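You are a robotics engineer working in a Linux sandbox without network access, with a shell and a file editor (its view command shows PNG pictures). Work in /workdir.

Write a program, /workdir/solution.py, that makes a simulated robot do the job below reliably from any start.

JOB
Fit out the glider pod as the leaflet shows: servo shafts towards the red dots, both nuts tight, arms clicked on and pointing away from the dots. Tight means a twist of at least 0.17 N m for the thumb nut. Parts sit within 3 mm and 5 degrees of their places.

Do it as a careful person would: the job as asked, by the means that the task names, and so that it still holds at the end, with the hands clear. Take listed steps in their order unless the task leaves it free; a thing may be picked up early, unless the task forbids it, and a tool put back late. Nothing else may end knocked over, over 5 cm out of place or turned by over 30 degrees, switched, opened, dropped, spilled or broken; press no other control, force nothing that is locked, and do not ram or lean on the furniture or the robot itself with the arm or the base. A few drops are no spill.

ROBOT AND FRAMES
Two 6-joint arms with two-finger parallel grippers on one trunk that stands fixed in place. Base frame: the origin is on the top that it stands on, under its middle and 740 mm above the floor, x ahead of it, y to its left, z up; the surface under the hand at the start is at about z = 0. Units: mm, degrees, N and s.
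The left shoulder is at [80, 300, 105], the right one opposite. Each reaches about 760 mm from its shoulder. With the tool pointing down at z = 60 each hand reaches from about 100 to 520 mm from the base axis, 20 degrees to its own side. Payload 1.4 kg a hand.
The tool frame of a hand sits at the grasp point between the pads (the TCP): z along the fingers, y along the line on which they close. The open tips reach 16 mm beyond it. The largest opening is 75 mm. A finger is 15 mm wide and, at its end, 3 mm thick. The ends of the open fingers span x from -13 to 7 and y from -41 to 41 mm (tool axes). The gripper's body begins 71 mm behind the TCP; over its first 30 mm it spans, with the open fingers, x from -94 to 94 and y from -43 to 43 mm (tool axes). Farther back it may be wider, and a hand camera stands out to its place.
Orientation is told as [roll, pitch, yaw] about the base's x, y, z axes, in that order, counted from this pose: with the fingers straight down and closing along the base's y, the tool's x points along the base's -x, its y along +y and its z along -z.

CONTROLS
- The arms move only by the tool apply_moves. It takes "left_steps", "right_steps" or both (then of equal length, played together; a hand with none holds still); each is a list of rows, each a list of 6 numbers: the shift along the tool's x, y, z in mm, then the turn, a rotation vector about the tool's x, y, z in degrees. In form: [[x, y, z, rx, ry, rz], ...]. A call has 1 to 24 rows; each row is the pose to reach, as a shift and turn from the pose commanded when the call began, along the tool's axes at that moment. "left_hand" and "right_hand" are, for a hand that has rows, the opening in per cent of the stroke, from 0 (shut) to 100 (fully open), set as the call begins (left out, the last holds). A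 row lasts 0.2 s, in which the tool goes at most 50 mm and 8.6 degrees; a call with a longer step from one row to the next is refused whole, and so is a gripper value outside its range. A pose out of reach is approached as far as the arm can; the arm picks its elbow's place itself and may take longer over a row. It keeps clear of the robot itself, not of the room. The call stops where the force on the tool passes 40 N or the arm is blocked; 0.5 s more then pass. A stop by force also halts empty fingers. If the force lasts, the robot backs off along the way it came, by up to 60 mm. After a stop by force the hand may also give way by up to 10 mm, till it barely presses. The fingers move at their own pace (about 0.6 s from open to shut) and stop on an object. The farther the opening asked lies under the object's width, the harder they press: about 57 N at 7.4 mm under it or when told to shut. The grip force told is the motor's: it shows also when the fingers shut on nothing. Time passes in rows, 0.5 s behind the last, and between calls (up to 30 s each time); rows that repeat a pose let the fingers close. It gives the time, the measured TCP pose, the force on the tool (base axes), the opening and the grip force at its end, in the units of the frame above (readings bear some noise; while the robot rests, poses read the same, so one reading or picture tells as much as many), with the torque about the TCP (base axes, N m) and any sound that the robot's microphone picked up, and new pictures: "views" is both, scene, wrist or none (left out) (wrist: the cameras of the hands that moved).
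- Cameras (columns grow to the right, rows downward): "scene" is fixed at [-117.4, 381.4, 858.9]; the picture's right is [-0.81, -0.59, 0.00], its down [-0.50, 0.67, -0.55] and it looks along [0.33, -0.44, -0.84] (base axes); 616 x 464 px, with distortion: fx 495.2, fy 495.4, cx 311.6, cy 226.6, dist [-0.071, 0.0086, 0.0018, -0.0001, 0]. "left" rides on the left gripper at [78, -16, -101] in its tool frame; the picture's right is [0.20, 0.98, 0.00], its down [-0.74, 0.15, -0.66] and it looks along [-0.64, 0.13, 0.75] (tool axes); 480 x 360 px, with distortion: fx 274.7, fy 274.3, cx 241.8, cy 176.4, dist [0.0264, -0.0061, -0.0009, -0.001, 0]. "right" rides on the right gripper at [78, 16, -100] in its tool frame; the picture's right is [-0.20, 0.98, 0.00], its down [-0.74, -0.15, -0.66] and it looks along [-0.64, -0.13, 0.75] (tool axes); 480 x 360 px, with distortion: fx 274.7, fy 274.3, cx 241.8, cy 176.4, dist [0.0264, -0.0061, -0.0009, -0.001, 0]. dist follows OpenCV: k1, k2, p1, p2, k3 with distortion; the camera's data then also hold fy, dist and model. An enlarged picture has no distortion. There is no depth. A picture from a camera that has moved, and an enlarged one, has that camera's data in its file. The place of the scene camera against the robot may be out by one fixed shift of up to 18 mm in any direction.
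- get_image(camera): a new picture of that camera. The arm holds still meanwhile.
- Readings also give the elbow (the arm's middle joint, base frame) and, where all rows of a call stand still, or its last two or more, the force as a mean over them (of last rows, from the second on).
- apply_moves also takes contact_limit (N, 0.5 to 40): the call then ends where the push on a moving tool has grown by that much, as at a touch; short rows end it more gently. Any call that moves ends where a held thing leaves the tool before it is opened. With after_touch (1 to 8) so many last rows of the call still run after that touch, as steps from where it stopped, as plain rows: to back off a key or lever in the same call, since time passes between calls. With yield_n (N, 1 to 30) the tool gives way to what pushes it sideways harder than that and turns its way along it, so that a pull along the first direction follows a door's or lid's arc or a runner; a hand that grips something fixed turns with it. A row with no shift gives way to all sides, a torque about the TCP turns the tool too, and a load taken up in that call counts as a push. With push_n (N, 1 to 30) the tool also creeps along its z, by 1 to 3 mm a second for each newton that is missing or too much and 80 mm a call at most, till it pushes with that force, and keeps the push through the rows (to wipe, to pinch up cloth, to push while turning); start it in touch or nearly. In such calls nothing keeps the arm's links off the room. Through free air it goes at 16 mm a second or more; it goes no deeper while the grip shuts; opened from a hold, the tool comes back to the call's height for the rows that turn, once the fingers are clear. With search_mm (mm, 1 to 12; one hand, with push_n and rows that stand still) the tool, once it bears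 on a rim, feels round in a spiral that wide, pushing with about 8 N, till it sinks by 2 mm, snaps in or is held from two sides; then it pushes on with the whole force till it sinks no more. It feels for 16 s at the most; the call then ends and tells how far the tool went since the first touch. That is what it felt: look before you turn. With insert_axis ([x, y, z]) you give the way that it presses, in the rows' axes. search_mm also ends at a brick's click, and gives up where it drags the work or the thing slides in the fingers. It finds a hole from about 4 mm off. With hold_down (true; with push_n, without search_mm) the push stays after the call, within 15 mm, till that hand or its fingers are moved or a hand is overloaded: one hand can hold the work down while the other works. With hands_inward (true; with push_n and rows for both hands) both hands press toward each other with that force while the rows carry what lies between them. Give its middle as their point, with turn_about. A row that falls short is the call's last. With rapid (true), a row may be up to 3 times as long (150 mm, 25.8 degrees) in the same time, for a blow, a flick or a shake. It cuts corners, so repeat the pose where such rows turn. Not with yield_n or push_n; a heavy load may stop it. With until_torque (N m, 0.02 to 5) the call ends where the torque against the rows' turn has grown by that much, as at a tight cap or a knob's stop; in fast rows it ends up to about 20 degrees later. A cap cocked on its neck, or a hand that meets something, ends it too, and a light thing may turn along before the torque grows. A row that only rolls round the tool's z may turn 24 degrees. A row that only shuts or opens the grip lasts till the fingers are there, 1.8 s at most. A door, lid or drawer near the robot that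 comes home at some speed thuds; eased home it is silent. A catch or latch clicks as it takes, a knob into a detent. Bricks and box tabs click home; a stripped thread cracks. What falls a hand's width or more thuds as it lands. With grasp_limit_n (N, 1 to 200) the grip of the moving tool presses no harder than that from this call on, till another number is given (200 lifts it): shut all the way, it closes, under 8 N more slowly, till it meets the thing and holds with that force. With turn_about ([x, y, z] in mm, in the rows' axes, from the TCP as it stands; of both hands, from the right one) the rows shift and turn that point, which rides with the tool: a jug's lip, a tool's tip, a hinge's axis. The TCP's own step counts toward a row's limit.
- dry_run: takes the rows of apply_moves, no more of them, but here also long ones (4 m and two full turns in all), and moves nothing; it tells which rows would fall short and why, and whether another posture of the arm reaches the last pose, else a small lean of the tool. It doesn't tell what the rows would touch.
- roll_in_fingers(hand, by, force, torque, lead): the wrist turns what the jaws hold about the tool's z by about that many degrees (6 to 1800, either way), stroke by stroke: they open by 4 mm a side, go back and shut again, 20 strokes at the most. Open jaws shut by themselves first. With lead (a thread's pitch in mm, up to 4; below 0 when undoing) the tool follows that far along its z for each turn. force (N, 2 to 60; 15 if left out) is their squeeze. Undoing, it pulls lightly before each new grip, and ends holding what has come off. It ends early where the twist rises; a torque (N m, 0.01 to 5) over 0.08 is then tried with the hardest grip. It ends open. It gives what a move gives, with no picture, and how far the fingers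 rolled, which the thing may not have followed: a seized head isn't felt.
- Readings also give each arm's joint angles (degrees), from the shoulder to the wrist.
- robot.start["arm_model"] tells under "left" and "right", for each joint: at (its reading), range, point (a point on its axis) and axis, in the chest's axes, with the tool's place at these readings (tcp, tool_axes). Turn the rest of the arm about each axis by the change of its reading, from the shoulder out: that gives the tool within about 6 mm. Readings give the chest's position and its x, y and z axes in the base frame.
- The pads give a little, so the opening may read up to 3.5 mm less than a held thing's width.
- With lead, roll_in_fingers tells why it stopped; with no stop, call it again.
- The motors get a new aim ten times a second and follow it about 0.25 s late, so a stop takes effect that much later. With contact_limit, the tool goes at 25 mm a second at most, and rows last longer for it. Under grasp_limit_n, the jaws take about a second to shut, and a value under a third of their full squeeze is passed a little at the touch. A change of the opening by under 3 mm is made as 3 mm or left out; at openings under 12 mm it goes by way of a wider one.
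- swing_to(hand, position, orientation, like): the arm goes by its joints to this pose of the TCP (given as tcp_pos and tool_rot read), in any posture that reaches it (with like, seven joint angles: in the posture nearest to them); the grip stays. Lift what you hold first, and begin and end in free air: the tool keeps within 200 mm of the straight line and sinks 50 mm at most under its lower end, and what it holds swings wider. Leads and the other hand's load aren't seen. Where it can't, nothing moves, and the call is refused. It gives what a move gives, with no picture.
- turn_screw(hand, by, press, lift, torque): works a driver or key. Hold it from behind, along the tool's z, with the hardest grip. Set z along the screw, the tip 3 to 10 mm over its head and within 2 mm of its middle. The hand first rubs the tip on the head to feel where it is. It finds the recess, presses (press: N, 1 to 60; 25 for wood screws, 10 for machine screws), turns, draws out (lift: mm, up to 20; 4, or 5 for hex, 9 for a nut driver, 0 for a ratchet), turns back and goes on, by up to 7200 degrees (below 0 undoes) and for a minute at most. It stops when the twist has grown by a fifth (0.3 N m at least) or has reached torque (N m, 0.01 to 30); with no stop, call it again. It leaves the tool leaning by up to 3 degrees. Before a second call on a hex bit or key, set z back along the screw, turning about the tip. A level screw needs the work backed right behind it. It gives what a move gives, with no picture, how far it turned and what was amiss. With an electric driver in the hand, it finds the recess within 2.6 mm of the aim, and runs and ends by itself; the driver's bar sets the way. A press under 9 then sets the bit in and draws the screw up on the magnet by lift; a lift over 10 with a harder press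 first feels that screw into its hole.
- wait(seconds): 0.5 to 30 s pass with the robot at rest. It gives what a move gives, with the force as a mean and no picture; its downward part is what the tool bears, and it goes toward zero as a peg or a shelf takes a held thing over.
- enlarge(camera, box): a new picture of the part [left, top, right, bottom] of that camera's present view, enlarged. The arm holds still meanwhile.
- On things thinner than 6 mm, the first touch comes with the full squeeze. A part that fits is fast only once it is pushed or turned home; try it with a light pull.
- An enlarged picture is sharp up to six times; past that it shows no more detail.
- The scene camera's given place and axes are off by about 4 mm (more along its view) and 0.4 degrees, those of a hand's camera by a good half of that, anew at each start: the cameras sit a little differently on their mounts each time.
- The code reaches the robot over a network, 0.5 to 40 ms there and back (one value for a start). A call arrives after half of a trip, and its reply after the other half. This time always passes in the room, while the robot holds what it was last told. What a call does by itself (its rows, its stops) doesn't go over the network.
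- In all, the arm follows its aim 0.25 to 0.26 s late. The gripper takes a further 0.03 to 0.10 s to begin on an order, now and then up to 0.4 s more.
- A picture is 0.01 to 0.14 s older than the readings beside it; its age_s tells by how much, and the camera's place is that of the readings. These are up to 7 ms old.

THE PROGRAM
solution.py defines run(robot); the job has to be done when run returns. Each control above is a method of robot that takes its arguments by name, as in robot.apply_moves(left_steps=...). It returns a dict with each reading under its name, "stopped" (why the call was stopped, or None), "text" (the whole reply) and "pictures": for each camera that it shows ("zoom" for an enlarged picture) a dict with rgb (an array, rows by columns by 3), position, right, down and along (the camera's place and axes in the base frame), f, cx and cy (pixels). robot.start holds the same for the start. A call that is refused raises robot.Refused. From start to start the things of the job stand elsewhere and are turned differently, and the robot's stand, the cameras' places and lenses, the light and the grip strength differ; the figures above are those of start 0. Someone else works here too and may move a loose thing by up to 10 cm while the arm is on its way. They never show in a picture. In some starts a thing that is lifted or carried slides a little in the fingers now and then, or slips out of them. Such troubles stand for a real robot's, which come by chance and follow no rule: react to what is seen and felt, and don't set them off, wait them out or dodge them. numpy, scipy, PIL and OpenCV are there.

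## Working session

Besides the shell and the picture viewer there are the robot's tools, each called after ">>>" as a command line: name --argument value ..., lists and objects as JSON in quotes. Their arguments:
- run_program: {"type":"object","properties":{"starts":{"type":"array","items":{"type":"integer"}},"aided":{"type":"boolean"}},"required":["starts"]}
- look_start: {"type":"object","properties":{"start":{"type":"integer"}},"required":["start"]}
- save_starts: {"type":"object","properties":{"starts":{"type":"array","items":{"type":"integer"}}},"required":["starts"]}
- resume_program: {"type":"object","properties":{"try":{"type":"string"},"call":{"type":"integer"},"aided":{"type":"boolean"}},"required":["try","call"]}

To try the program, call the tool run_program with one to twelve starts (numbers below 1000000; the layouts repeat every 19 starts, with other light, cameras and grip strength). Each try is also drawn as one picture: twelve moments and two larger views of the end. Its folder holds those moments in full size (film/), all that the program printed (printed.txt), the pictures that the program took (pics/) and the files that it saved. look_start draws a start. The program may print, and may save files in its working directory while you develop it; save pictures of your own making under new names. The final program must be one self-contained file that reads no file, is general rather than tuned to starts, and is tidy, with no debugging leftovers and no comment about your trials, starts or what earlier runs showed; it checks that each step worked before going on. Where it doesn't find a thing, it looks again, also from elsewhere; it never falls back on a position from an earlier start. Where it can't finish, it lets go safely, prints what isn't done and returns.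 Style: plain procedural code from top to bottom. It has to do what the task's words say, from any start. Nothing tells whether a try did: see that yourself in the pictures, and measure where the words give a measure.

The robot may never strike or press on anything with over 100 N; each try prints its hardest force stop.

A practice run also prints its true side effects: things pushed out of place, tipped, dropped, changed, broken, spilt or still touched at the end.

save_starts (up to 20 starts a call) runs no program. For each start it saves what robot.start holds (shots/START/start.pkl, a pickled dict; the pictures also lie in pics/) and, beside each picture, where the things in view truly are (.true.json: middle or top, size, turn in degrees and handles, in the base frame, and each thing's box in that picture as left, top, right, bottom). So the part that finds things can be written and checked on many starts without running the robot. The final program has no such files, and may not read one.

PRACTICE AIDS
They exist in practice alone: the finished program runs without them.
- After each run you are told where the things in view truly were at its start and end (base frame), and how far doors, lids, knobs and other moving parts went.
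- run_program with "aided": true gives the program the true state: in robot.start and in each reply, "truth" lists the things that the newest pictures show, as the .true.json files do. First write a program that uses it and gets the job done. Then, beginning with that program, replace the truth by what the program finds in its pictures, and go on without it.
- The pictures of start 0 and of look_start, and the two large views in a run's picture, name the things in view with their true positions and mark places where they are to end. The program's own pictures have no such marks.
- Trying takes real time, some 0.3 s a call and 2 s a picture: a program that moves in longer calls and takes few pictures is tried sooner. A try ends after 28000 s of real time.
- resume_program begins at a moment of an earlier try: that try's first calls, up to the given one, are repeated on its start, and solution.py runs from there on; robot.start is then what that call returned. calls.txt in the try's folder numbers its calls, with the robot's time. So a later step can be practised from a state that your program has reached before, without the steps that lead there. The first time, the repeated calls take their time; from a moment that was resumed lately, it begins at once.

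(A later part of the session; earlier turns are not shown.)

```bash
cd /workdir && cat src/a_base.py src/d_motion.py
```

```text
"""Fits out the glider pod: servos, clamp frame, thumb nuts, servo arms and battery.

Poses are 4 x 4 matrices in the base frame (mm). A hand has a read pose, which the motors report,
and a true pose, which is worked out from what its camera sees of the pod.
"""
from types import SimpleNamespace

import cv2
import numpy as np
from scipy.optimize import least_squares
from scipy.spatial.transform import Rotation

inv, norm = np.linalg.inv, np.linalg.norm


# ---------------------------------------------------------------- poses

def shifted(x=0.0, y=0.0, z=0.0, rx=0.0, ry=0.0, rz=0.0):
    """The pose of a shift and a rotation vector in degrees."""
    pose = np.eye(4)
    pose[:3, :3] = cv2.Rodrigues(np.radians([rx, ry, rz]))[0]
    pose[:3, 3] = x, y, z
    return pose


def as_step(pose):
    """The six numbers that shifted() turns into this pose."""
    return np.r_[pose[:3, 3], Rotation.from_matrix(pose[:3, :3]).as_rotvec(degrees=True)]


def turned_about(point, turn):
    pose = shifted(0, 0, 0, *turn)
    pose[:3, 3] = point - pose[:3, :3] @ point
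    return pose


def carried(pose, points):
    return np.asarray(points, float) @ pose[:3, :3].T + pose[:3, 3]


def yaw_of(pose):
    return np.degrees(np.arctan2(pose[1, 0], pose[0, 0]))


def tilt_of(pose):
    return np.degrees(np.arccos(min(1.0, abs(pose[2, 2]))))


def levelled(pose):
    return shifted(*pose[:3, 3], rz=yaw_of(pose))


def raised(pose, height):
    return shifted(z=height) @ pose


def apart(one, other):
    """The level distance between two poses."""
    return norm(one[:2, 3] - other[:2, 3])


def wrapped(angle):
    return (angle + 180) % 360 - 180


DOWN = shifted(ry=180)   # the tool with its fingers down and its camera looking along +x


# ---------------------------------------------------------------- the arms' kinematics

CAMERA_PLACE = {"left": (78.3, -15.8, -100.7), "right": (78.3, 15.8, -100.7)}
# Spread of the errors: six joint offsets, four joints' sag, the base's shift and tilt, the camera's seat.
ERROR_SPREAD = np.r_[[1.5] * 6, 0.2, 0.3, 1.0, 1.0, 8, 8, 4, 0.8, 0.8, 1.5, 0.7, 1.0, [0.3] * 3]


def new_hand(start, name):
    model = start["arm_model"][name]
    real = [i for i, axis in enumerate(model["axis"]) if any(axis)]
    chest = np.array(start["chest position"])
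    axes = np.array(model["axis"])[real]
    tool = np.eye(4)
    tool[:3, :3] = Rotation.from_matrix(np.array(model["tool_axes"]).T).as_matrix()
    tool[:3, 3] = chest + model["tcp"]
    hand = SimpleNamespace(
        name=name, side=1 if name == "left" else -1, real=real, tool_at=tool,
        at=np.array(model["at"])[real], limits=np.array(model["range"])[real],
        points=np.array(model["point"])[real] + chest, axes=axes / norm(axes, axis=1)[:, None],
        errors=np.zeros(len(ERROR_SPREAD)), sightings=[], patch=np.eye(4), held=None)
    take_readings(hand, start)
    hand.mount = inv(hand.read) @ stated_camera(start["pictures"][name])
    hand.mount[:3, 3] = CAMERA_PLACE[name]
    return hand


def take_readings(hand, reply):
    hand.read = shifted(*reply[hand.name + "_tcp_pos"])
    hand.read[:3, :3] = Rotation.from_euler("xyz", reply[hand.name + "_tool_rot"], degrees=True).as_matrix()
    hand.read = hand.read @ DOWN
    hand.joints = np.array(reply[hand.name + "_joint angles"])[hand.real]
    hand.width = reply[hand.name + "_gripper_width"]
    if hand.held:
        hand.held.pose = true_tool(hand) @ hand.held.in_hand


def stated_camera(picture):
    pose = shifted(*picture["position"])
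    pose[:3, :3] = Rotation.from_matrix(np.c_[picture["right"], picture["down"], picture["along"]]).as_matrix()
    return pose


def chain(hand, joints):
    """The tool's pose at these joint angles, and a point on each joint's axis and its direction."""
    pose, points, axes = np.eye(4), [], []
    for point, axis, angle in zip(hand.points, hand.axes, joints - hand.at):
        points.append(pose[:3, :3] @ point + pose[:3, 3])
        axes.append(pose[:3, :3] @ axis)
        pose = pose @ turned_about(point, axis * angle)
    return pose @ hand.tool_at, np.array(points), np.array(axes)


def arm_error(posture, errors):
    """What takes a read pose to the true one in this posture, as chain() gives it."""
    tool, points, axes = posture
    weight_at = carried(tool, (-35, 0, -120))
    loads = np.cross(weight_at - points, (0, 0, -0.012))
    angles = errors[:6] + np.r_[0, errors[6:10], 0] * (loads * axes).sum(1)
    pose = shifted(*errors[10:13]) @ turned_about(points[0], (*errors[13:15], 0))
    for point, axis, angle in zip(points, axes, angles):
        pose = pose @ turned_about(point, axis * angle)
    return pose


def true_pose(hand, posture, read):
    return hand.patch @ arm_error(posture, hand.errors) @ read @ shifted(*hand.errors[15:])


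def true_tool(hand):
    return true_pose(hand, chain(hand, hand.joints), hand.read)


def bearing(hand, point):
    """The direction from the arm's base to a point, in degrees."""
    return np.degrees(np.arctan2(*(point - hand.points[0])[1::-1]))


def solve(hand, pose, margin=3.0):
    """The joint angles that bring the true tool to this pose, or None where they come within the margin of a limit."""
    azimuth = bearing(hand, carried(pose, (-44, 0, 0)))
    roll = wrapped(yaw_of(pose @ DOWN) - azimuth)
    if abs(roll) > 150:
        return None
    joints = np.array([azimuth * hand.axes[0, 2], 25, 85, 60, 90, roll * hand.axes[5, 2]])
    for _ in range(10):
        tool, points, axes = posture = chain(hand, joints)
        now = true_pose(hand, posture, tool)
        miss = np.r_[pose[:3, 3] - now[:3, 3], np.degrees(cv2.Rodrigues(pose[:3, :3] @ now[:3, :3].T)[0][:, 0])]
        if abs(miss).max() < 0.1:
            inside = (joints > hand.limits[:, 0] + margin) & (joints < hand.limits[:, 1] - margin)
            return joints if inside.all() and 30 < joints[2] < 150 and 25 < joints[4] < 155 else None
        slopes = np.r_[np.radians(np.cross(axes, now[:3, 3] - points)).T, axes.T]
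        step = np.linalg.lstsq(slopes, miss, rcond=None)[0]
        joints = joints + step * min(1, 30 / abs(step).max())
    return None


def calibrate(hand):
    """Fits the arm's errors to all places where its camera was found to be."""
    def misses(errors):
        rows = [errors / ERROR_SPREAD]
        for posture, read, seen in hand.sightings:
            miss = as_step(inv(seen) @ arm_error(posture, errors) @ read @ shifted(*errors[15:]))
            rows.append(miss / (0.5, 0.5, 0.5, 0.2, 0.2, 0.15))
        return np.concatenate(rows)
    hand.errors = least_squares(misses, hand.errors, loss="soft_l1", f_scale=2.0, max_nfev=8).x
    hand.patch = np.eye(4)


# ---------------------------------------------------------------- moving

CLEAR_HEIGHT = 98   # what the fingers and their load stay above on the way
FIXTURES = [solid((-50, 50), (-50, 50), (0, 100)), solid((-25, 25), (-25, 25), (0, 900)),
            solid((0, 110), (250, 350), (0, 110)), solid((0, 110), (-350, -250), (0, 110))]
BODY = np.array([(x, y, z) for x in np.linspace(-94, 94, 9) for y in (-43, 0, 43) for z in (-71, -101)])
CELL, MAP_CORNER, MAP_SHAPE = 4.0, np.array([-40.0, -640.0]), (200, 320)


class Unfinished(Exception):
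    """The job can't be carried on."""


def on_map(grid, points):
    cells = np.round((np.asarray(points)[..., :2] - MAP_CORNER) / CELL).astype(int)
    return grid[np.clip(cells[..., 0], 0, MAP_SHAPE[0] - 1), np.clip(cells[..., 1], 0, MAP_SHAPE[1] - 1)]


def solids_of(things):
    return [(thing.pose @ pose, half) for thing in things for pose, half in SOLIDS[thing.kind]]


def hand_points(width, held=None):
    """Points all over the gripper and what it holds, in the tool frame."""
    points = [BODY] + [finger_sections(width, side)[:5].reshape(-1, 3) for side in (-1, 1)]
    if held:
        corners = np.array([(x, y, z) for x in (-1, 0, 1) for y in (-1, 1) for z in (-1, 1)])
        points += [carried(held.in_hand @ pose, corners * half) for pose, half in SOLIDS[held.kind]]
    return np.vstack(points)


def clearance(job, points, apart_from=None):
    """How far the nearest of these points is from the things, the robot's fixed parts and the leaning leaflet."""
    least = on_map(job.leaflet_distance, points - 0.45 * points[:, 2:] * (1, 0, 0)).min()
    for pose, half in FIXTURES + solids_of(t for t in job.things if t is not apart_from and t.state != "held"):
        beyond = abs(carried(inv(pose), points)) - half
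        least = min(least, (norm(np.maximum(beyond, 0), axis=1) + np.minimum(beyond.max(1), 0)).min())
    return least


def act(job, hand, rows, opening=None, **options):
    """One call of apply_moves; the opening is in mm."""
    if opening is not None:
        options[hand.name + "_hand"] = float(np.clip(opening / 0.75, 0, 100))
    options[hand.name + "_steps"] = [[float(value) for value in row] for row in rows]
    reply = job.robot.apply_moves(**options)
    take_readings(hand, reply)
    job.heard += [line for line in reply["text"].splitlines() if line.strip().startswith("heard")]
    return reply


def stand(job, hand, rows, opening=None, **options):
    return act(job, hand, np.zeros((rows, 6)), opening, **options)


def trace(job, hand, corners, pace, opening=None, **options):
    """Goes from the first of these poses, where it is, through the others, at most so many mm a row. Tells whether it got to their end."""
    poses = corners[:1]
    for corner in corners[1:]:
        last, step = poses[-1], as_step(inv(poses[-1]) @ corner)
        count = int(max(norm(step[:3]) / pace, norm(step[3:]) / 7.2)) + 1
        poses += [last @ shifted(*step * (k + 1) / count) for k in range(count)]
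    for first in range(0, len(poses) - 1, 24):
        rows = [as_step(inv(poses[first]) @ pose) for pose in poses[first + 1:first + 25]]
        if act(job, hand, rows, opening, **options)["stopped"]:
            return False
    return True


def glide(job, hand, target, pace=12, **options):
    """Takes the true tool straight to a near pose."""
    return trace(job, hand, [true_tool(hand), target], pace, **options)


def rise(job, hand, height, pace=6):
    """Takes the tool straight up, or with a height below 0 down."""
    return glide(job, hand, raised(true_tool(hand), height), pace)


def follow(job, hand, path, opening=None, **options):
    """Goes through joint angles row by row."""
    return trace(job, hand, [chain(hand, joints)[0] for joints in [hand.joints] + path], 48, opening, **options)


def lifted(hand, pose, height=CLEAR_HEIGHT):
    """The joint angles over a pose with hand and load above a height; the tool leans out where the wrist needs it."""
    azimuth = np.radians(bearing(hand, pose[:3, 3]))
    points = hand_points(hand.width, hand.held)
    for lean in range(0, 50, 5):
        leaned = turned_about(carried(pose, (0, 0, 35)), (lean * np.sin(azimuth), -lean * np.cos(azimuth), 0)) @ pose
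        joints = solve(hand, raised(leaned, max(0, height - carried(leaned, points)[:, 2].min())), 1.5)
        if joints is not None:
            return joints
    return None


def posed(hand, joints):
    posture = chain(hand, joints)
    return true_pose(hand, posture, posture[0])


def between(hand, start, end):
    """Joint angles row by row from one posture to another, with a soft start and end."""
    poses = [chain(hand, start + (end - start) * share)[0] for share in np.linspace(0, 1, 7)]
    steps = np.array([as_step(inv(a) @ b) for a, b in zip(poses, poses[1:])])
    count = int(6 * max(norm(steps[:, :3], axis=1).max() / 34, norm(steps[:, 3:], axis=1).max() / 6.2)) + 1
    shares = np.linspace(0, 1, count + 1)[1:]
    return [start + (end - start) * (share - 0.04 * np.sin(2 * np.pi * share)) for share in shares]


def route(job, hand, end):
    """Joint angles row by row: up, across by the freest way, and down to the end."""
    points, best = hand_points(75, hand.held), None
    for height, drawn_in in ((0, False), (0, True), (25, False), (25, True)):
        ends = [lifted(hand, posed(hand, joints), CLEAR_HEIGHT + height) for joints in (hand.joints, end)]
        if ends[0] is None or ends[1] is None:
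            continue
        if drawn_in:
            ends[1:1] = [np.r_[joints[0], 0, 100, 70, 90, joints[5]] for joints in ends]
        across = [joints for a, b in zip(ends, ends[1:]) for joints in between(hand, a, b)]
        room = min(clearance(job, carried(posed(hand, joints), points)) for joints in across)
        if best is None or room > best[0] + 3:
            best = room, between(hand, hand.joints, ends[0]) + across + between(hand, ends[-1], end)
        if room > 12:
            break
    if best is None:
        raise Unfinished("the %s arm finds no way" % hand.name)
    return best[1]


def travel(job, hand, end, opening=None):
    """Takes the arm over everything to these joint angles. Tells whether it got there."""
    return end is not None and follow(job, hand, route(job, hand, end), opening)


def station(hand, inward, radius, height, roll):
    """A pose with the fingers down, by its bearing from the arm's base and its roll, both counted inward."""
    return (shifted(*hand.points[0][:2], height, rz=-hand.side * inward) @ shifted(radius + 44, rz=-hand.side * roll)
            @ shifted(-44) @ DOWN)


def park(job, hand):
    end = solve(hand, station(hand, -25, 190, 145, 0))
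    if abs(hand.joints - end).max() > 8:
        travel(job, hand, end)
```

```bash
cd /workdir && cat src/e_find.py src/h_main.py
```

```text
# ---------------------------------------------------------------- looking

STATIONS = [(0, 270, 150, 0), (-20, 170, 150, -50), (20, 170, 150, -50), (40, 270, 150, -50), (60, 270, 150, 0),
            (70, 170, 150, 100), (20, 170, 150, 50), (-20, 170, 150, 100)]


def look(job, hand, point=None, half=40):
    """The view of the hand's camera and, with a point, the part within half mm of it enlarged."""
    take_readings(hand, job.robot.wait(seconds=0.5))
    tool = true_tool(hand)
    views = [new_view(job.robot.get_image(camera=hand.name)["pictures"][hand.name], tool @ hand.mount)]
    if point is not None:
        seen = carried(inv(views[0].camera), point)
        size = np.clip(half * views[0].fx / max(seen[2], 50), 30, 150) * np.array([4 / 3, 1])
        middle = np.clip(pixels(views[0], seen), size, np.array(views[0].rgb.shape[1::-1]) - 1 - size)
        box = [int(value) for value in (*(middle - size), *(middle + size))]
        views.append(new_view(job.robot.enlarge(camera=hand.name, box=box)["pictures"]["zoom"], views[0].camera))
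    for view in views:
        view.hidden = covered_by_hand(view, tool, hand.width)
        view.hand, view.posture, view.read = hand, chain(hand, hand.joints), hand.read
    return views


def find_mount(job, hand):
    """Finds where the camera sits on the gripper from the open fingers in its pictures."""
    views = []
    for inward, radius, height, roll in STATIONS[:3]:
        travel(job, hand, solve(hand, station(hand, inward, radius, height, roll)), opening=75)
        views += look(job, hand, carried(true_tool(hand), (0, 0, 0)), 45)
    for view in views:
        view.camera, view.hidden = hand.mount, None
    fingers = fit(views, finger_outline(hand.width), np.eye(4), (4, 4, 5, 0.3, 0.3, 0.3), 7)
    if fingers.share < 0.4:
        raise Unfinished("the %s camera doesn't show the fingers" % hand.name)
    hand.mount = inv(fingers.pose) @ hand.mount


def survey(job, hand, turned=0):
    """Views of the table from all stations."""
    views = []
    for inward, radius, height, roll in STATIONS:
        if travel(job, hand, solve(hand, station(hand, inward + turned, radius, height, roll)), opening=4):
            views += look(job, hand)
    park(job, hand)
    return views


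# ---------------------------------------------------------------- the pod as the arms' common measure

def new_thing(kind, pose, state="loose", score=0):
    return SimpleNamespace(kind=kind, pose=pose, state=state, score=score, in_hand=None)


def landmarks(job):
    """The outline of the pod with all that is fitted to it."""
    rows = []
    for thing in job.things:
        if thing.state == "fitted":
            part, place = OUTLINES[thing.kind].copy(), inv(job.pod.pose) @ thing.pose
            part[:, 9] += place[2, 3]
            part[:, 0:3] = carried(place, part[:, 0:3])
            part[:, 3:9] = (part[:, 3:9].reshape(-1, 3) @ place[:3, :3].T).reshape(-1, 6)
            rows.append(part)
    return np.vstack(rows)


def note_sighting(job, view, pod_seen):
    """Keeps where the hand was for a view that showed the pod at this pose."""
    tool = job.pod.pose @ inv(pod_seen) @ view.camera @ inv(view.hand.mount)
    view.hand.sightings = view.hand.sightings[-24:] + [(view.posture, view.read, tool)]


def refresh(views):
    """Gives the views the camera poses that the arms' errors, as now known, lead to."""
    for view in views:
        view.camera = true_pose(view.hand, view.posture, view.read) @ view.hand.mount


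def relocate(job, views, reach=3.0):
    """Corrects the hand's true pose by where its views show the pod. Tells whether they do."""
    hand = views[0].hand
    pod = fit(views, landmarks(job), job.pod.pose, (2, 2, 2, 0.5, 0.5, 0.5), reach, solids_of(job.things),
              inv(job.pod.pose) @ true_tool(hand))
    if pod.share < 0.55 or pod.hits < 60:
        return False
    note_sighting(job, views[0], pod.pose)
    hand.patch = job.pod.pose @ inv(pod.pose) @ hand.patch
    refresh(views)
    if hand.held:
        hand.held.pose = true_tool(hand) @ hand.held.in_hand
    return True


def pods_in(views):
    """For each view that shows the pod, the view and the pod's pose in it."""
    found = []
    for view in views:
        fits = [one for one in spot(view, "pod", (10, 10, 15, 4, 4, 8)) if one.share > 0.7 and one.hits > 100]
        if fits:
            found.append((view, max(fits, key=lambda one: one.hits).pose))
    return found


def find_pod(job, views):
    found = pods_in(views)
    if not found:
        return False
    first = found[0][1]
    x, y, _, _, _, turn = np.median([as_step(inv(levelled(first)) @ levelled(pose)) for _, pose in found], 0)
    job.pod = new_thing("pod", shifted(*first[:2, 3], rz=yaw_of(first)) @ shifted(x, y, rz=turn), "fitted")
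    job.things.append(job.pod)
    for view, pose in found:
        note_sighting(job, view, pose)
    return True


def measure_arm(job, hand):
    """Shows the pod to the hand's camera in several postures and works out the arm's errors from that."""
    views = []
    calibrate(hand)
    for along, roll, lean in ((60, -55, 0), (-40, -90, 0), (0, -20, 20), (-60, 15, 0), (40, 55, 0), (80, 90, 15), (0, 30, 0)):
        point = carried(job.pod.pose, (0, along * hand.side, 128))
        azimuth = bearing(hand, point)
        pose = shifted(*point, rz=azimuth) @ shifted(ry=-lean) @ shifted(rz=-hand.side * roll) @ DOWN
        if travel(job, hand, lifted(hand, pose, 110), opening=75):
            views += look(job, hand)
            for view, seen in pods_in(views[-1:]):
                if apart(seen, job.pod.pose) < 40:
                    note_sighting(job, view, seen)
                    calibrate(hand)
    if len(hand.sightings) < 3:
        raise Unfinished("the %s camera doesn't find the pod" % hand.name)
    park(job, hand)
    return views


# ---------------------------------------------------------------- the loose things and the room between them

SURE = {"servo": 0.62, "frame": 0.75, "battery": 0.88, "nut": 0.65, "arm": 0.72}   # share of the outline that must show


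def table_colour(rgb):
    red, green, blue = rgb.transpose(2, 0, 1)
    return (green > 1.07 * red + 2) & (green > 1.05 * blue) & (red > 0.45 * green)


def map_table(job, views):
    """Maps how far each place on the table is from anything that stands there, and from the leaflet."""
    cells = np.indices(MAP_SHAPE).transpose(1, 2, 0) * CELL + MAP_CORNER
    cells = np.dstack([cells, np.zeros(MAP_SHAPE)])
    for view in views:
        seen = carried(inv(view.camera), cells)
        uv = pixels(view, seen).astype(np.float32)
        shown = (seen[..., 2] > 50) & (norm(seen, axis=2) < 600) & in_sight(view, uv)
        rgb = cv2.remap(cv2.GaussianBlur(view.rgb, (0, 0), 1.0), uv, None, cv2.INTER_LINEAR)
        job.free |= shown & table_colour(rgb)
        job.bright |= shown & (rgb[..., 0] > 135)
    job.free_distance = CELL * cv2.distanceTransform(job.free.astype(np.uint8), cv2.DIST_L2, 3)
    pod_x, pod_y = job.pod.pose[:2, 3]
    sheet = job.bright & ~job.free & (cells[..., 0] > pod_x + 170) & (abs(cells[..., 1] - pod_y) < 300)
    sheet = cv2.morphologyEx(sheet.astype(np.uint8), cv2.MORPH_CLOSE, np.ones((3, 3), np.uint8))
    sheet = cv2.morphologyEx(sheet, cv2.MORPH_OPEN, np.ones((7, 13), np.uint8))
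    if sheet.any():
        cv2.fillConvexPoly(sheet, cv2.convexHull(cv2.findNonZero(sheet)), 1)
        job.leaflet_distance = CELL * cv2.distanceTransform(1 - np.maximum.accumulate(sheet), cv2.DIST_L2, 3)


def notice(job, views, kinds=tuple(SURE)):
    """Adds the loose things that the views show to those known, and gives them."""
    seen = []
    for view in views:
        for kind in kinds:
            for one in spot(view, kind):
                if one.share < SURE[kind] or one.hits < 0.5 * len(OUTLINES[kind]):
                    continue
                same = [t for t in job.things if t.kind == kind and apart(t.pose, one.pose) < 16]
                if not same:
                    same = [new_thing(kind, one.pose)]
                    job.things += same
                score = one.hits * one.share / norm(view.camera[:3, 3] - one.pose[:3, 3])
                if same[0].state == "loose" and score > same[0].score:
                    same[0].pose, same[0].score = levelled(one.pose), score
                seen += same[:1]
    return seen


def take_stock(job):
    """Finds the pod, measures both arms against it, and finds the parts."""
    views = []
    for hand in job.hands:
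        find_mount(job, hand)
        views += survey(job, hand)
    if not find_pod(job, views):
        views += [view for hand in job.hands for view in survey(job, hand, 12)]
        if not find_pod(job, views):
            raise Unfinished("the pod is not to be seen")
    for hand in job.hands:
        views += measure_arm(job, hand)
    refresh(views)
    map_table(job, views)
    notice(job, views)


# ---------------------------------------------------------------- the job

def choose(job, kind, goal):
    """The best way to bring a loose part of this kind to the goal; where there is none, it looks around anew."""
    for turned in (6, -10, 14, None):
        ways = [plan(job, thing, goal) for thing in job.things if thing.kind == kind and thing.state == "loose"]
        ways = [way for way in ways if way]
        if ways:
            return min(ways, key=lambda way: way.cost)
        if turned is not None:
            views = [view for hand in job.hands for view in survey(job, hand, turned)]
            map_table(job, views)
            notice(job, views)
    raise Unfinished("no %s is to be found within reach" % kind)


def empty_hand(job, way):
    """Sets down what is still in the fingers, or forgets what has left them."""
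    thing, hand = way.thing, way.hand
    if hand.held and holding(hand, way.grip):
        put_down(job, way, way.origin)
    if hand.held and holding(hand, way.grip):
        raise Unfinished("stuck with a %s" % thing.kind)
    if hand.held:
        job.things.remove(thing)
        hand.held = None


def fit_part(job, kind, goal):
    for _ in range(8):
        way = choose(job, kind, goal)
        if pick(job, way):
            if not way.final:
                put_down(job, way, way.pose)
            elif install(job, way):
                way.thing.state = "fitted"
                return
        empty_hand(job, way)
    raise Unfinished("the %s doesn't go into its place" % kind)


def new_job(robot):
    return SimpleNamespace(
        robot=robot, hands=[new_hand(robot.start, name) for name in ("left", "right")], things=[], heard=[],
        free=np.zeros(MAP_SHAPE, bool), bright=np.zeros(MAP_SHAPE, bool), leaflet_distance=np.full(MAP_SHAPE, 500.0))


def run(robot):
    job = new_job(robot)
    try:
        take_stock(job)
        for kind, goal in goals(job.pod.pose):
            fit_part(job, kind, goal)
        print("The pod is fitted out.")
    except (Unfinished, robot.Refused) as trouble:
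        print("Not done:", trouble)
    for hand in job.hands:
        park(job, hand)
```

```bash
cd /workdir && cat src/f_handle.py
```

```text
# ---------------------------------------------------------------- choosing a grip

# For each kind: the tool's turn on it, its width there, the fingertips' height on it and how little that grip is liked.
GRIPS = {
    "servo": [(0, 20, 29.5, 0), (180, 20, 29.5, 1), (90, 54, 20, 3), (270, 54, 20, 3)],
    "frame": [(0, 56, -1, 0), (180, 56, -1, 0)],
    "nut": [(turn, 24, 4.5, 0) for turn in range(0, 360, 20)],
    "arm": [(0, 11.6, 1.5, 0)],
    "battery": [(0, 29, 19, 0), (180, 29, 19, 0), (90, 52, 19, 3), (270, 52, 19, 3)],
}
HEIGHTS = {"servo": 46, "frame": 4, "nut": 13, "arm": 10, "battery": 29}
DEPTHS = {"servo": 27, "frame": 17, "nut": 12.5, "arm": 4.5, "battery": 16}   # from the first touch to its place
FLAT = ("nut", "arm", "battery")   # one view can't tell their depth from their tilt: both are kept unless they have slid
TURNS = {"servo": [0], "frame": [0, 180], "nut": range(0, 360, 20), "arm": [0], "battery": [0, 180]}


def goals(pod):
    """The leaflet's steps: each part's kind and its pose on the pod."""
    steps = [("servo", shifted(0, y, DECK - 27.1)) for y in POCKETS] + [("frame", shifted(z=DECK + 2.2, rz=90))]
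    steps += [("nut", shifted(0, y, DECK + 6.1)) for y in STUDS] + [("arm", shifted(10.1, y, DECK + 14.5)) for y in POCKETS]
    return [(kind, pod @ pose) for kind, pose in steps + [("battery", shifted(0, BAY, DECK - 16, rz=90))]]


def grips_for(kind):
    grips = []
    for turn, width, height, cost in GRIPS[kind]:
        for lean in (0, 12, -12, 24, -24, 34):
            pose = shifted(z=height + 0.08 * abs(lean), rz=turn) @ shifted(ry=-lean) @ shifted(z=15) @ DOWN
            grips.append(SimpleNamespace(pose=pose, width=width, lean=lean, opening=min(75, width + 20),
                                         over=HEIGHTS[kind] - height + 8, cost=cost + abs(lean) / 5))
    return sorted(grips, key=lambda grip: grip.cost)


def reaches(hand, tool, lift, margin):
    return solve(hand, raised(tool, lift), margin) is not None and solve(hand, tool, margin + 1) is not None


def pick_cost(job, hand, thing, pose, grip, margin=2.5):
    """How awkward it is to take the thing at this pose with this grip; infinite where it can't be done."""
    tool = pose @ grip.pose
    if not reaches(hand, tool, grip.over, margin):
        return np.inf
    points = carried(tool, hand_points(grip.opening))
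    room = clearance(job, points, thing)
    low = points[points[:, 2] < 10]
    clutter = max(0, 8 - on_map(job.free_distance, low).min()) if len(low) else 0
    return np.inf if room < 1 else grip.cost + 0.8 * max(0, 10 - room) + 0.5 * clutter


def fitting_pose(job, hand, thing, goal, grip, margin=2.5):
    """The goal, turned as the thing's shape allows, that this hand and grip reach best; or None."""
    if thing.kind == "nut" and grip.lean or thing.kind == "servo" and grip.width > 20:
        return None
    poses = [goal @ shifted(rz=turn) for turn in TURNS[thing.kind]]
    poses.sort(key=lambda pose: abs(wrapped(yaw_of(pose @ grip.pose @ DOWN) - bearing(hand, goal[:3, 3]))))
    tool = poses[0] @ grip.pose
    if reaches(hand, tool, max(DEPTHS[thing.kind] + 6, grip.over), margin) and clearance(job, carried(tool, BODY)) > 5:
        return poses[0]
    return None


def free_places(job, thing, middle):
    """Places on the table with room for the thing, the nearest to a middle first."""
    places = np.array([(x, y, 0) for x in range(90, 480, 15) for y in range(-420, 421, 15)], float)
    places = places[on_map(job.free_distance, places) > (30 if thing.kind == "nut" else 40)]
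    chosen = []
    for place in places[np.argsort(norm(places - middle, axis=1))]:
        if all(norm(place - other) > 40 for other in chosen) and clearance(job, place[None] + (0, 0, 10), thing) > 42:
            chosen.append(place)
    return chosen[:20]


def plan(job, thing, goal):
    """How to take the thing: hand, grip and the pose to bring it to, which is the goal or a place to grip it anew."""
    holds = [(hand, grip) for hand in job.hands for grip in grips_for(thing.kind)]
    first = [(pick_cost(job, hand, thing, thing.pose, grip), hand, grip) for hand, grip in holds]
    first = sorted((one for one in first if one[0] < np.inf), key=lambda one: one[0])
    for cost, hand, grip in first:
        pose = fitting_pose(job, hand, thing, goal, grip)
        if pose is not None:
            return SimpleNamespace(thing=thing, hand=hand, grip=grip, pose=pose, final=True, cost=cost)
    if not first or thing.kind in ("arm", "frame"):
        return None
    second = [(hand, grip) for hand, grip in holds if not grip.lean and fitting_pose(job, hand, thing, goal, grip, 4) is not None]
    for place in free_places(job, thing, (thing.pose[:3, 3] + goal[:3, 3]) / 2 - (60, 0, 0)):
        for cost, hand, grip in first[:3]:
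            for roll in (0, 45, -45, 90, -90):
                pose = shifted(*place, rz=bearing(hand, place) + roll - yaw_of(grip.pose @ DOWN))
                if pick_cost(job, hand, thing, pose, grip, 4) < grip.cost + 3 and any(
                        pick_cost(job, other, thing, pose, hold, 7) < 3.5 for other, hold in second):
                    return SimpleNamespace(thing=thing, hand=hand, grip=grip, pose=pose, final=False, cost=cost + 20)
    return None


# ---------------------------------------------------------------- picking up and putting down

def middle_of(thing):
    return carried(thing.pose, (0, 0, 0.7 * HEIGHTS[thing.kind]))


def find_again(job, hand, thing):
    """Looks closely at a loose thing and corrects its pose. Tells whether it is where it was thought to be."""
    views = look(job, hand, middle_of(thing), 75 if thing.kind == "frame" else 38)
    guesses = [(thing.pose, 4), (thing.pose, 8)]
    guesses += [(levelled(one.pose), 2) for one in spot(views[0], thing.kind)
                if apart(one.pose, thing.pose) < 10 and abs(yaw_of(inv(one.pose) @ thing.pose)) % 180 < 15]
    fits = [fit(views, OUTLINES[thing.kind], guess, (5, 5, 4, 0.05, 0.05, 8), reach, solids_of([thing]))
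            for guess, reach in guesses]
    best = max(fits, key=lambda one: one.hits)
    if best.share > SURE[thing.kind] - 0.08 and best.hits > 0.5 * len(OUTLINES[thing.kind]):
        thing.pose, thing.score = levelled(best.pose), np.inf
        return True
    job.things.remove(thing)
    notice(job, views[:1])
    return False


def find_held(hand, views):
    """Corrects how the held thing sits in the fingers. Tells whether it is there."""
    thing = hand.held
    views = [SimpleNamespace(**{**vars(view), "hidden": None}) for view in views]
    pivot = inv(thing.in_hand) @ shifted(z=10)
    tries = [((3, 0.6, 3, 0.7, 4, 0.7), 2.5, 4), ((4, 1, 4, 1, 8, 2), 6, 99)]
    if thing.kind in FLAT:
        tries = [((1, 1, 0.02, 0.1, 0.05, 4), 2.5, 1.2), ((3, 1, 3, 0.3, 4, 4), 3, 4), ((4, 1, 4, 1, 8, 4), 6, 99)]
    for spread, reach, shift in tries:
        one = fit(views, OUTLINES[thing.kind], thing.pose, spread, reach, solids_of([thing]), pivot)
        if one.share > SURE[thing.kind] - 0.22 and norm(one.pose[:3, 3] - thing.pose[:3, 3]) < shift:
            thing.pose, thing.in_hand = one.pose, inv(true_tool(hand)) @ one.pose
            return True
    return False


def holding(hand, grip):
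    return grip.width - 5 < hand.width < grip.width + 3


def pick(job, way):
    """Takes the thing and lifts it a little. Tells whether the hand holds it."""
    thing, hand, grip = way.thing, way.hand, way.grip
    for other in job.hands:
        if other is not hand:
            park(job, other)
    calibrate(hand)
    if not travel(job, hand, lifted(hand, thing.pose @ grip.pose), grip.opening) or not find_again(job, hand, thing):
        return False
    for _ in range(3):
        over = solve(hand, raised(thing.pose @ grip.pose, grip.over), 1)
        if over is None or not follow(job, hand, between(hand, hand.joints, over)) or not find_again(job, hand, thing):
            return False
        if apart(true_tool(hand), thing.pose @ grip.pose) < 3:
            break
    way.origin, tool = thing.pose, thing.pose @ grip.pose
    glide(job, hand, raised(tool, 4), 8)
    glide(job, hand, tool, 3)
    stand(job, hand, 1, 0)
    if not holding(hand, grip):
        stand(job, hand, 1, grip.opening)
        glide(job, hand, raised(tool, grip.over))
        return False
    thing.state, thing.in_hand, hand.held = "held", inv(true_tool(hand)) @ thing.pose, thing
    thing.in_hand[1, 3] = 0
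    glide(job, hand, raised(tool, grip.over), 6)
    return holding(hand, grip) and find_held(hand, look(job, hand, middle_of(thing), 45))


def let_go(job, hand, grip):
    """Opens the fingers and takes them up off the thing."""
    if hand.held:
        hand.held.state, hand.held = "loose", None
    stand(job, hand, 1, grip.width + 12)
    rise(job, hand, grip.over + 3)


def put_down(job, way, pose):
    """Sets the held thing down at this pose."""
    thing, hand = way.thing, way.hand
    if not travel(job, hand, solve(hand, raised(pose @ way.grip.pose, way.grip.over), 0.5)) or not holding(hand, way.grip):
        return
    find_held(hand, look(job, hand, middle_of(thing), 45))
    tool = pose @ inv(thing.in_hand)
    glide(job, hand, raised(tool, 5), 6)
    glide(job, hand, raised(tool, -4), 2)
    let_go(job, hand, way.grip)
    thing.pose = levelled(thing.pose)
    find_again(job, hand, thing)
```

```bash
cd /workdir && cat src/g_fit.py
```

```text
# ---------------------------------------------------------------- fitting the parts

PITCH, TIGHT = 0.8, 0.3   # of the thumb nuts, in mm and N m
# How far over its place a part may stand when the fingers have brought it in, and the push that gets it there.
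ENTERED = {"servo": (1.8, 10), "frame": (1.8, 10), "nut": (6.5, 6), "arm": (2.2, 8), "battery": (2, 10)}


def line_up(job, hand, pose):
    """Brings the held thing down to a pose close over the pod, by sight of both. Tells whether it could see them."""
    located, thing = False, hand.held
    stops = [shifted(z=height) for height in (8, 4, 2, 0, 0, 0)]
    if thing.kind == "frame":   # it hides the pod, which is therefore looked at from beside
        stops.insert(0, shifted(-55, 0, 10))
    for stop in stops:
        glide(job, hand, stop @ pose @ inv(thing.in_hand), 8)
        views = look(job, hand, middle_of(thing), 45)
        if not find_held(hand, views):
            return False
        located |= relocate(job, views)
        miss = as_step(inv(pose) @ thing.pose)
        if stop[2, 3] < 4 and norm(miss[:2]) < 0.6 and abs(miss[3:]).max() < 0.6:
            break
    return located


def height_over(way):
    return way.thing.pose[2, 3] - way.pose[2, 3]


def push(job, hand, force, **options):
    """Presses straight down with this force."""
    return stand(job, hand, 8, push_n=force, insert_axis=(-true_tool(hand)[2, :3]).tolist(), **options)


def ease_off(job, hand):
    """Takes the push off what the tool bears on."""
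    for _ in range(6):
        force = stand(job, hand, 2)[hand.name + "_ft_force"][2]
        if force < 3:
            break
        rise(job, hand, force, 4)


def enter(job, way):
    """Lowers the part into its place, feeling for it where it lands on a rim. Tells whether it went in."""
    hand, (slack, force) = way.hand, ENTERED[way.thing.kind]
    for _ in range(3):
        if not holding(hand, way.grip) or not line_up(job, hand, raised(way.pose, DEPTHS[way.thing.kind] + 2)):
            return False
        rise(job, hand, slack - 5.5 - height_over(way), 2.5)
        if height_over(way) > slack:
            push(job, hand, force)
        if height_over(way) > slack:
            push(job, hand, force, search_mm=3)
        ease_off(job, hand)
        if height_over(way) < slack:
            return True
        rise(job, hand, DEPTHS[way.thing.kind] + 8 - height_over(way), 4)
    return False


def roll_range(hand, tool):
    """How far the tool can roll from this pose, backward and forward."""
    limits = []
    for step in (-5, 5):
        angle = 0
        while abs(angle) < 80 and solve(hand, tool @ shifted(rz=angle + step), 3) is not None:
            angle += step
        limits.append(angle)
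    return limits


def roll_of(hand, tool):
    return yaw_of(inv(tool) @ true_tool(hand))


def roll_to(job, hand, tool, angle, **options):
    """Rolls about the axis of this pose to an angle from it. Tells whether it got there."""
    start = roll_of(hand, tool)
    angles = np.linspace(start, angle, int(abs(angle - start) / 7) + 2)[1:]
    path = [solve(hand, tool @ shifted(rz=one), 0) for one in angles]
    return follow(job, hand, [joints for joints in path if joints is not None], **options)


def twist(job, hand, turn):
    """Rolls the tool by a few degrees. Gives the torque against it."""
    return act(job, hand, [(0, 0, 0, 0, 0, turn)] * 4)[hand.name + "_moment"][2]


def screw_down(job, way):
    """Turns the nut that the hand holds on its stud, stroke by stroke. Tells whether it got tight."""
    hand, height = way.hand, height_over(way)
    back, forth = roll_range(hand, raised(way.pose, height / 2) @ way.grip.pose)
    hand.held, way.thing.state, idle = None, "loose", []
    for _ in range(3600 // (forth - back) + 2):
        tool = raised(way.pose, height) @ way.grip.pose
        start = roll_of(hand, tool)
        free = roll_to(job, hand, raised(tool, -1), forth, until_torque=0.15)
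        if free:
            idle.append(twist(job, hand, 1))
        while not free and roll_of(hand, tool) < forth and holding(hand, way.grip):
            if twist(job, hand, 3) > np.median(idle or [0.1]) + TIGHT:
                return True
        height = max(0, height - PITCH * (roll_of(hand, tool) - start) / 360)
        stand(job, hand, 1, way.grip.width + 10)
        roll_to(job, hand, tool, back)
        glide(job, hand, tool @ shifted(rz=back))
        stand(job, hand, 1, 0)
        if not holding(hand, way.grip):
            break
    return False


def click_on(job, way):
    """Pushes the arm onto its shaft, ever harder, till it snaps. Tells whether it did."""
    for force in (14, 20, 26, 32):
        if not any("snap" in sound or "click" in sound for sound in job.heard):
            push(job, way.hand, force)
    ease_off(job, way.hand)
    return any("snap" in sound or "click" in sound for sound in job.heard)


def in_place(job, hand, thing, goal):
    """Looks how a part lies on the pod. Tells whether that is as it should."""
    views = look(job, hand, carried(goal, (0, 0, HEIGHTS[thing.kind])), 45)
    relocate(job, views)
    play, tilt = 0.1 if thing.kind in ("nut", "arm") else 2, 0.1 if thing.kind in FLAT else 2
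    thing.pose = goal
    one = fit(views, OUTLINES[thing.kind], goal, (play, play, 3, tilt, tilt, 3), 3, solids_of(job.things))
    thing.pose, miss = one.pose, as_step(inv(goal) @ one.pose)
    return one.share > 0.6 and norm(miss[:2]) < 2.5 and -2.5 < miss[2] < 1.6 and abs(miss[3:]).max() < 3.5


def install(job, way):
    """Takes the held part to the pod and makes it fast. Tells whether it is in its place."""
    thing, hand = way.thing, way.hand
    job.heard = []
    if not travel(job, hand, lifted(hand, raised(way.pose, DEPTHS[thing.kind]) @ inv(thing.in_hand))) or not enter(job, way):
        return False
    fast = screw_down(job, way) if thing.kind == "nut" else click_on(job, way) if thing.kind == "arm" else True
    let_go(job, hand, way.grip)
    return in_place(job, hand, thing, way.pose) and fast
```

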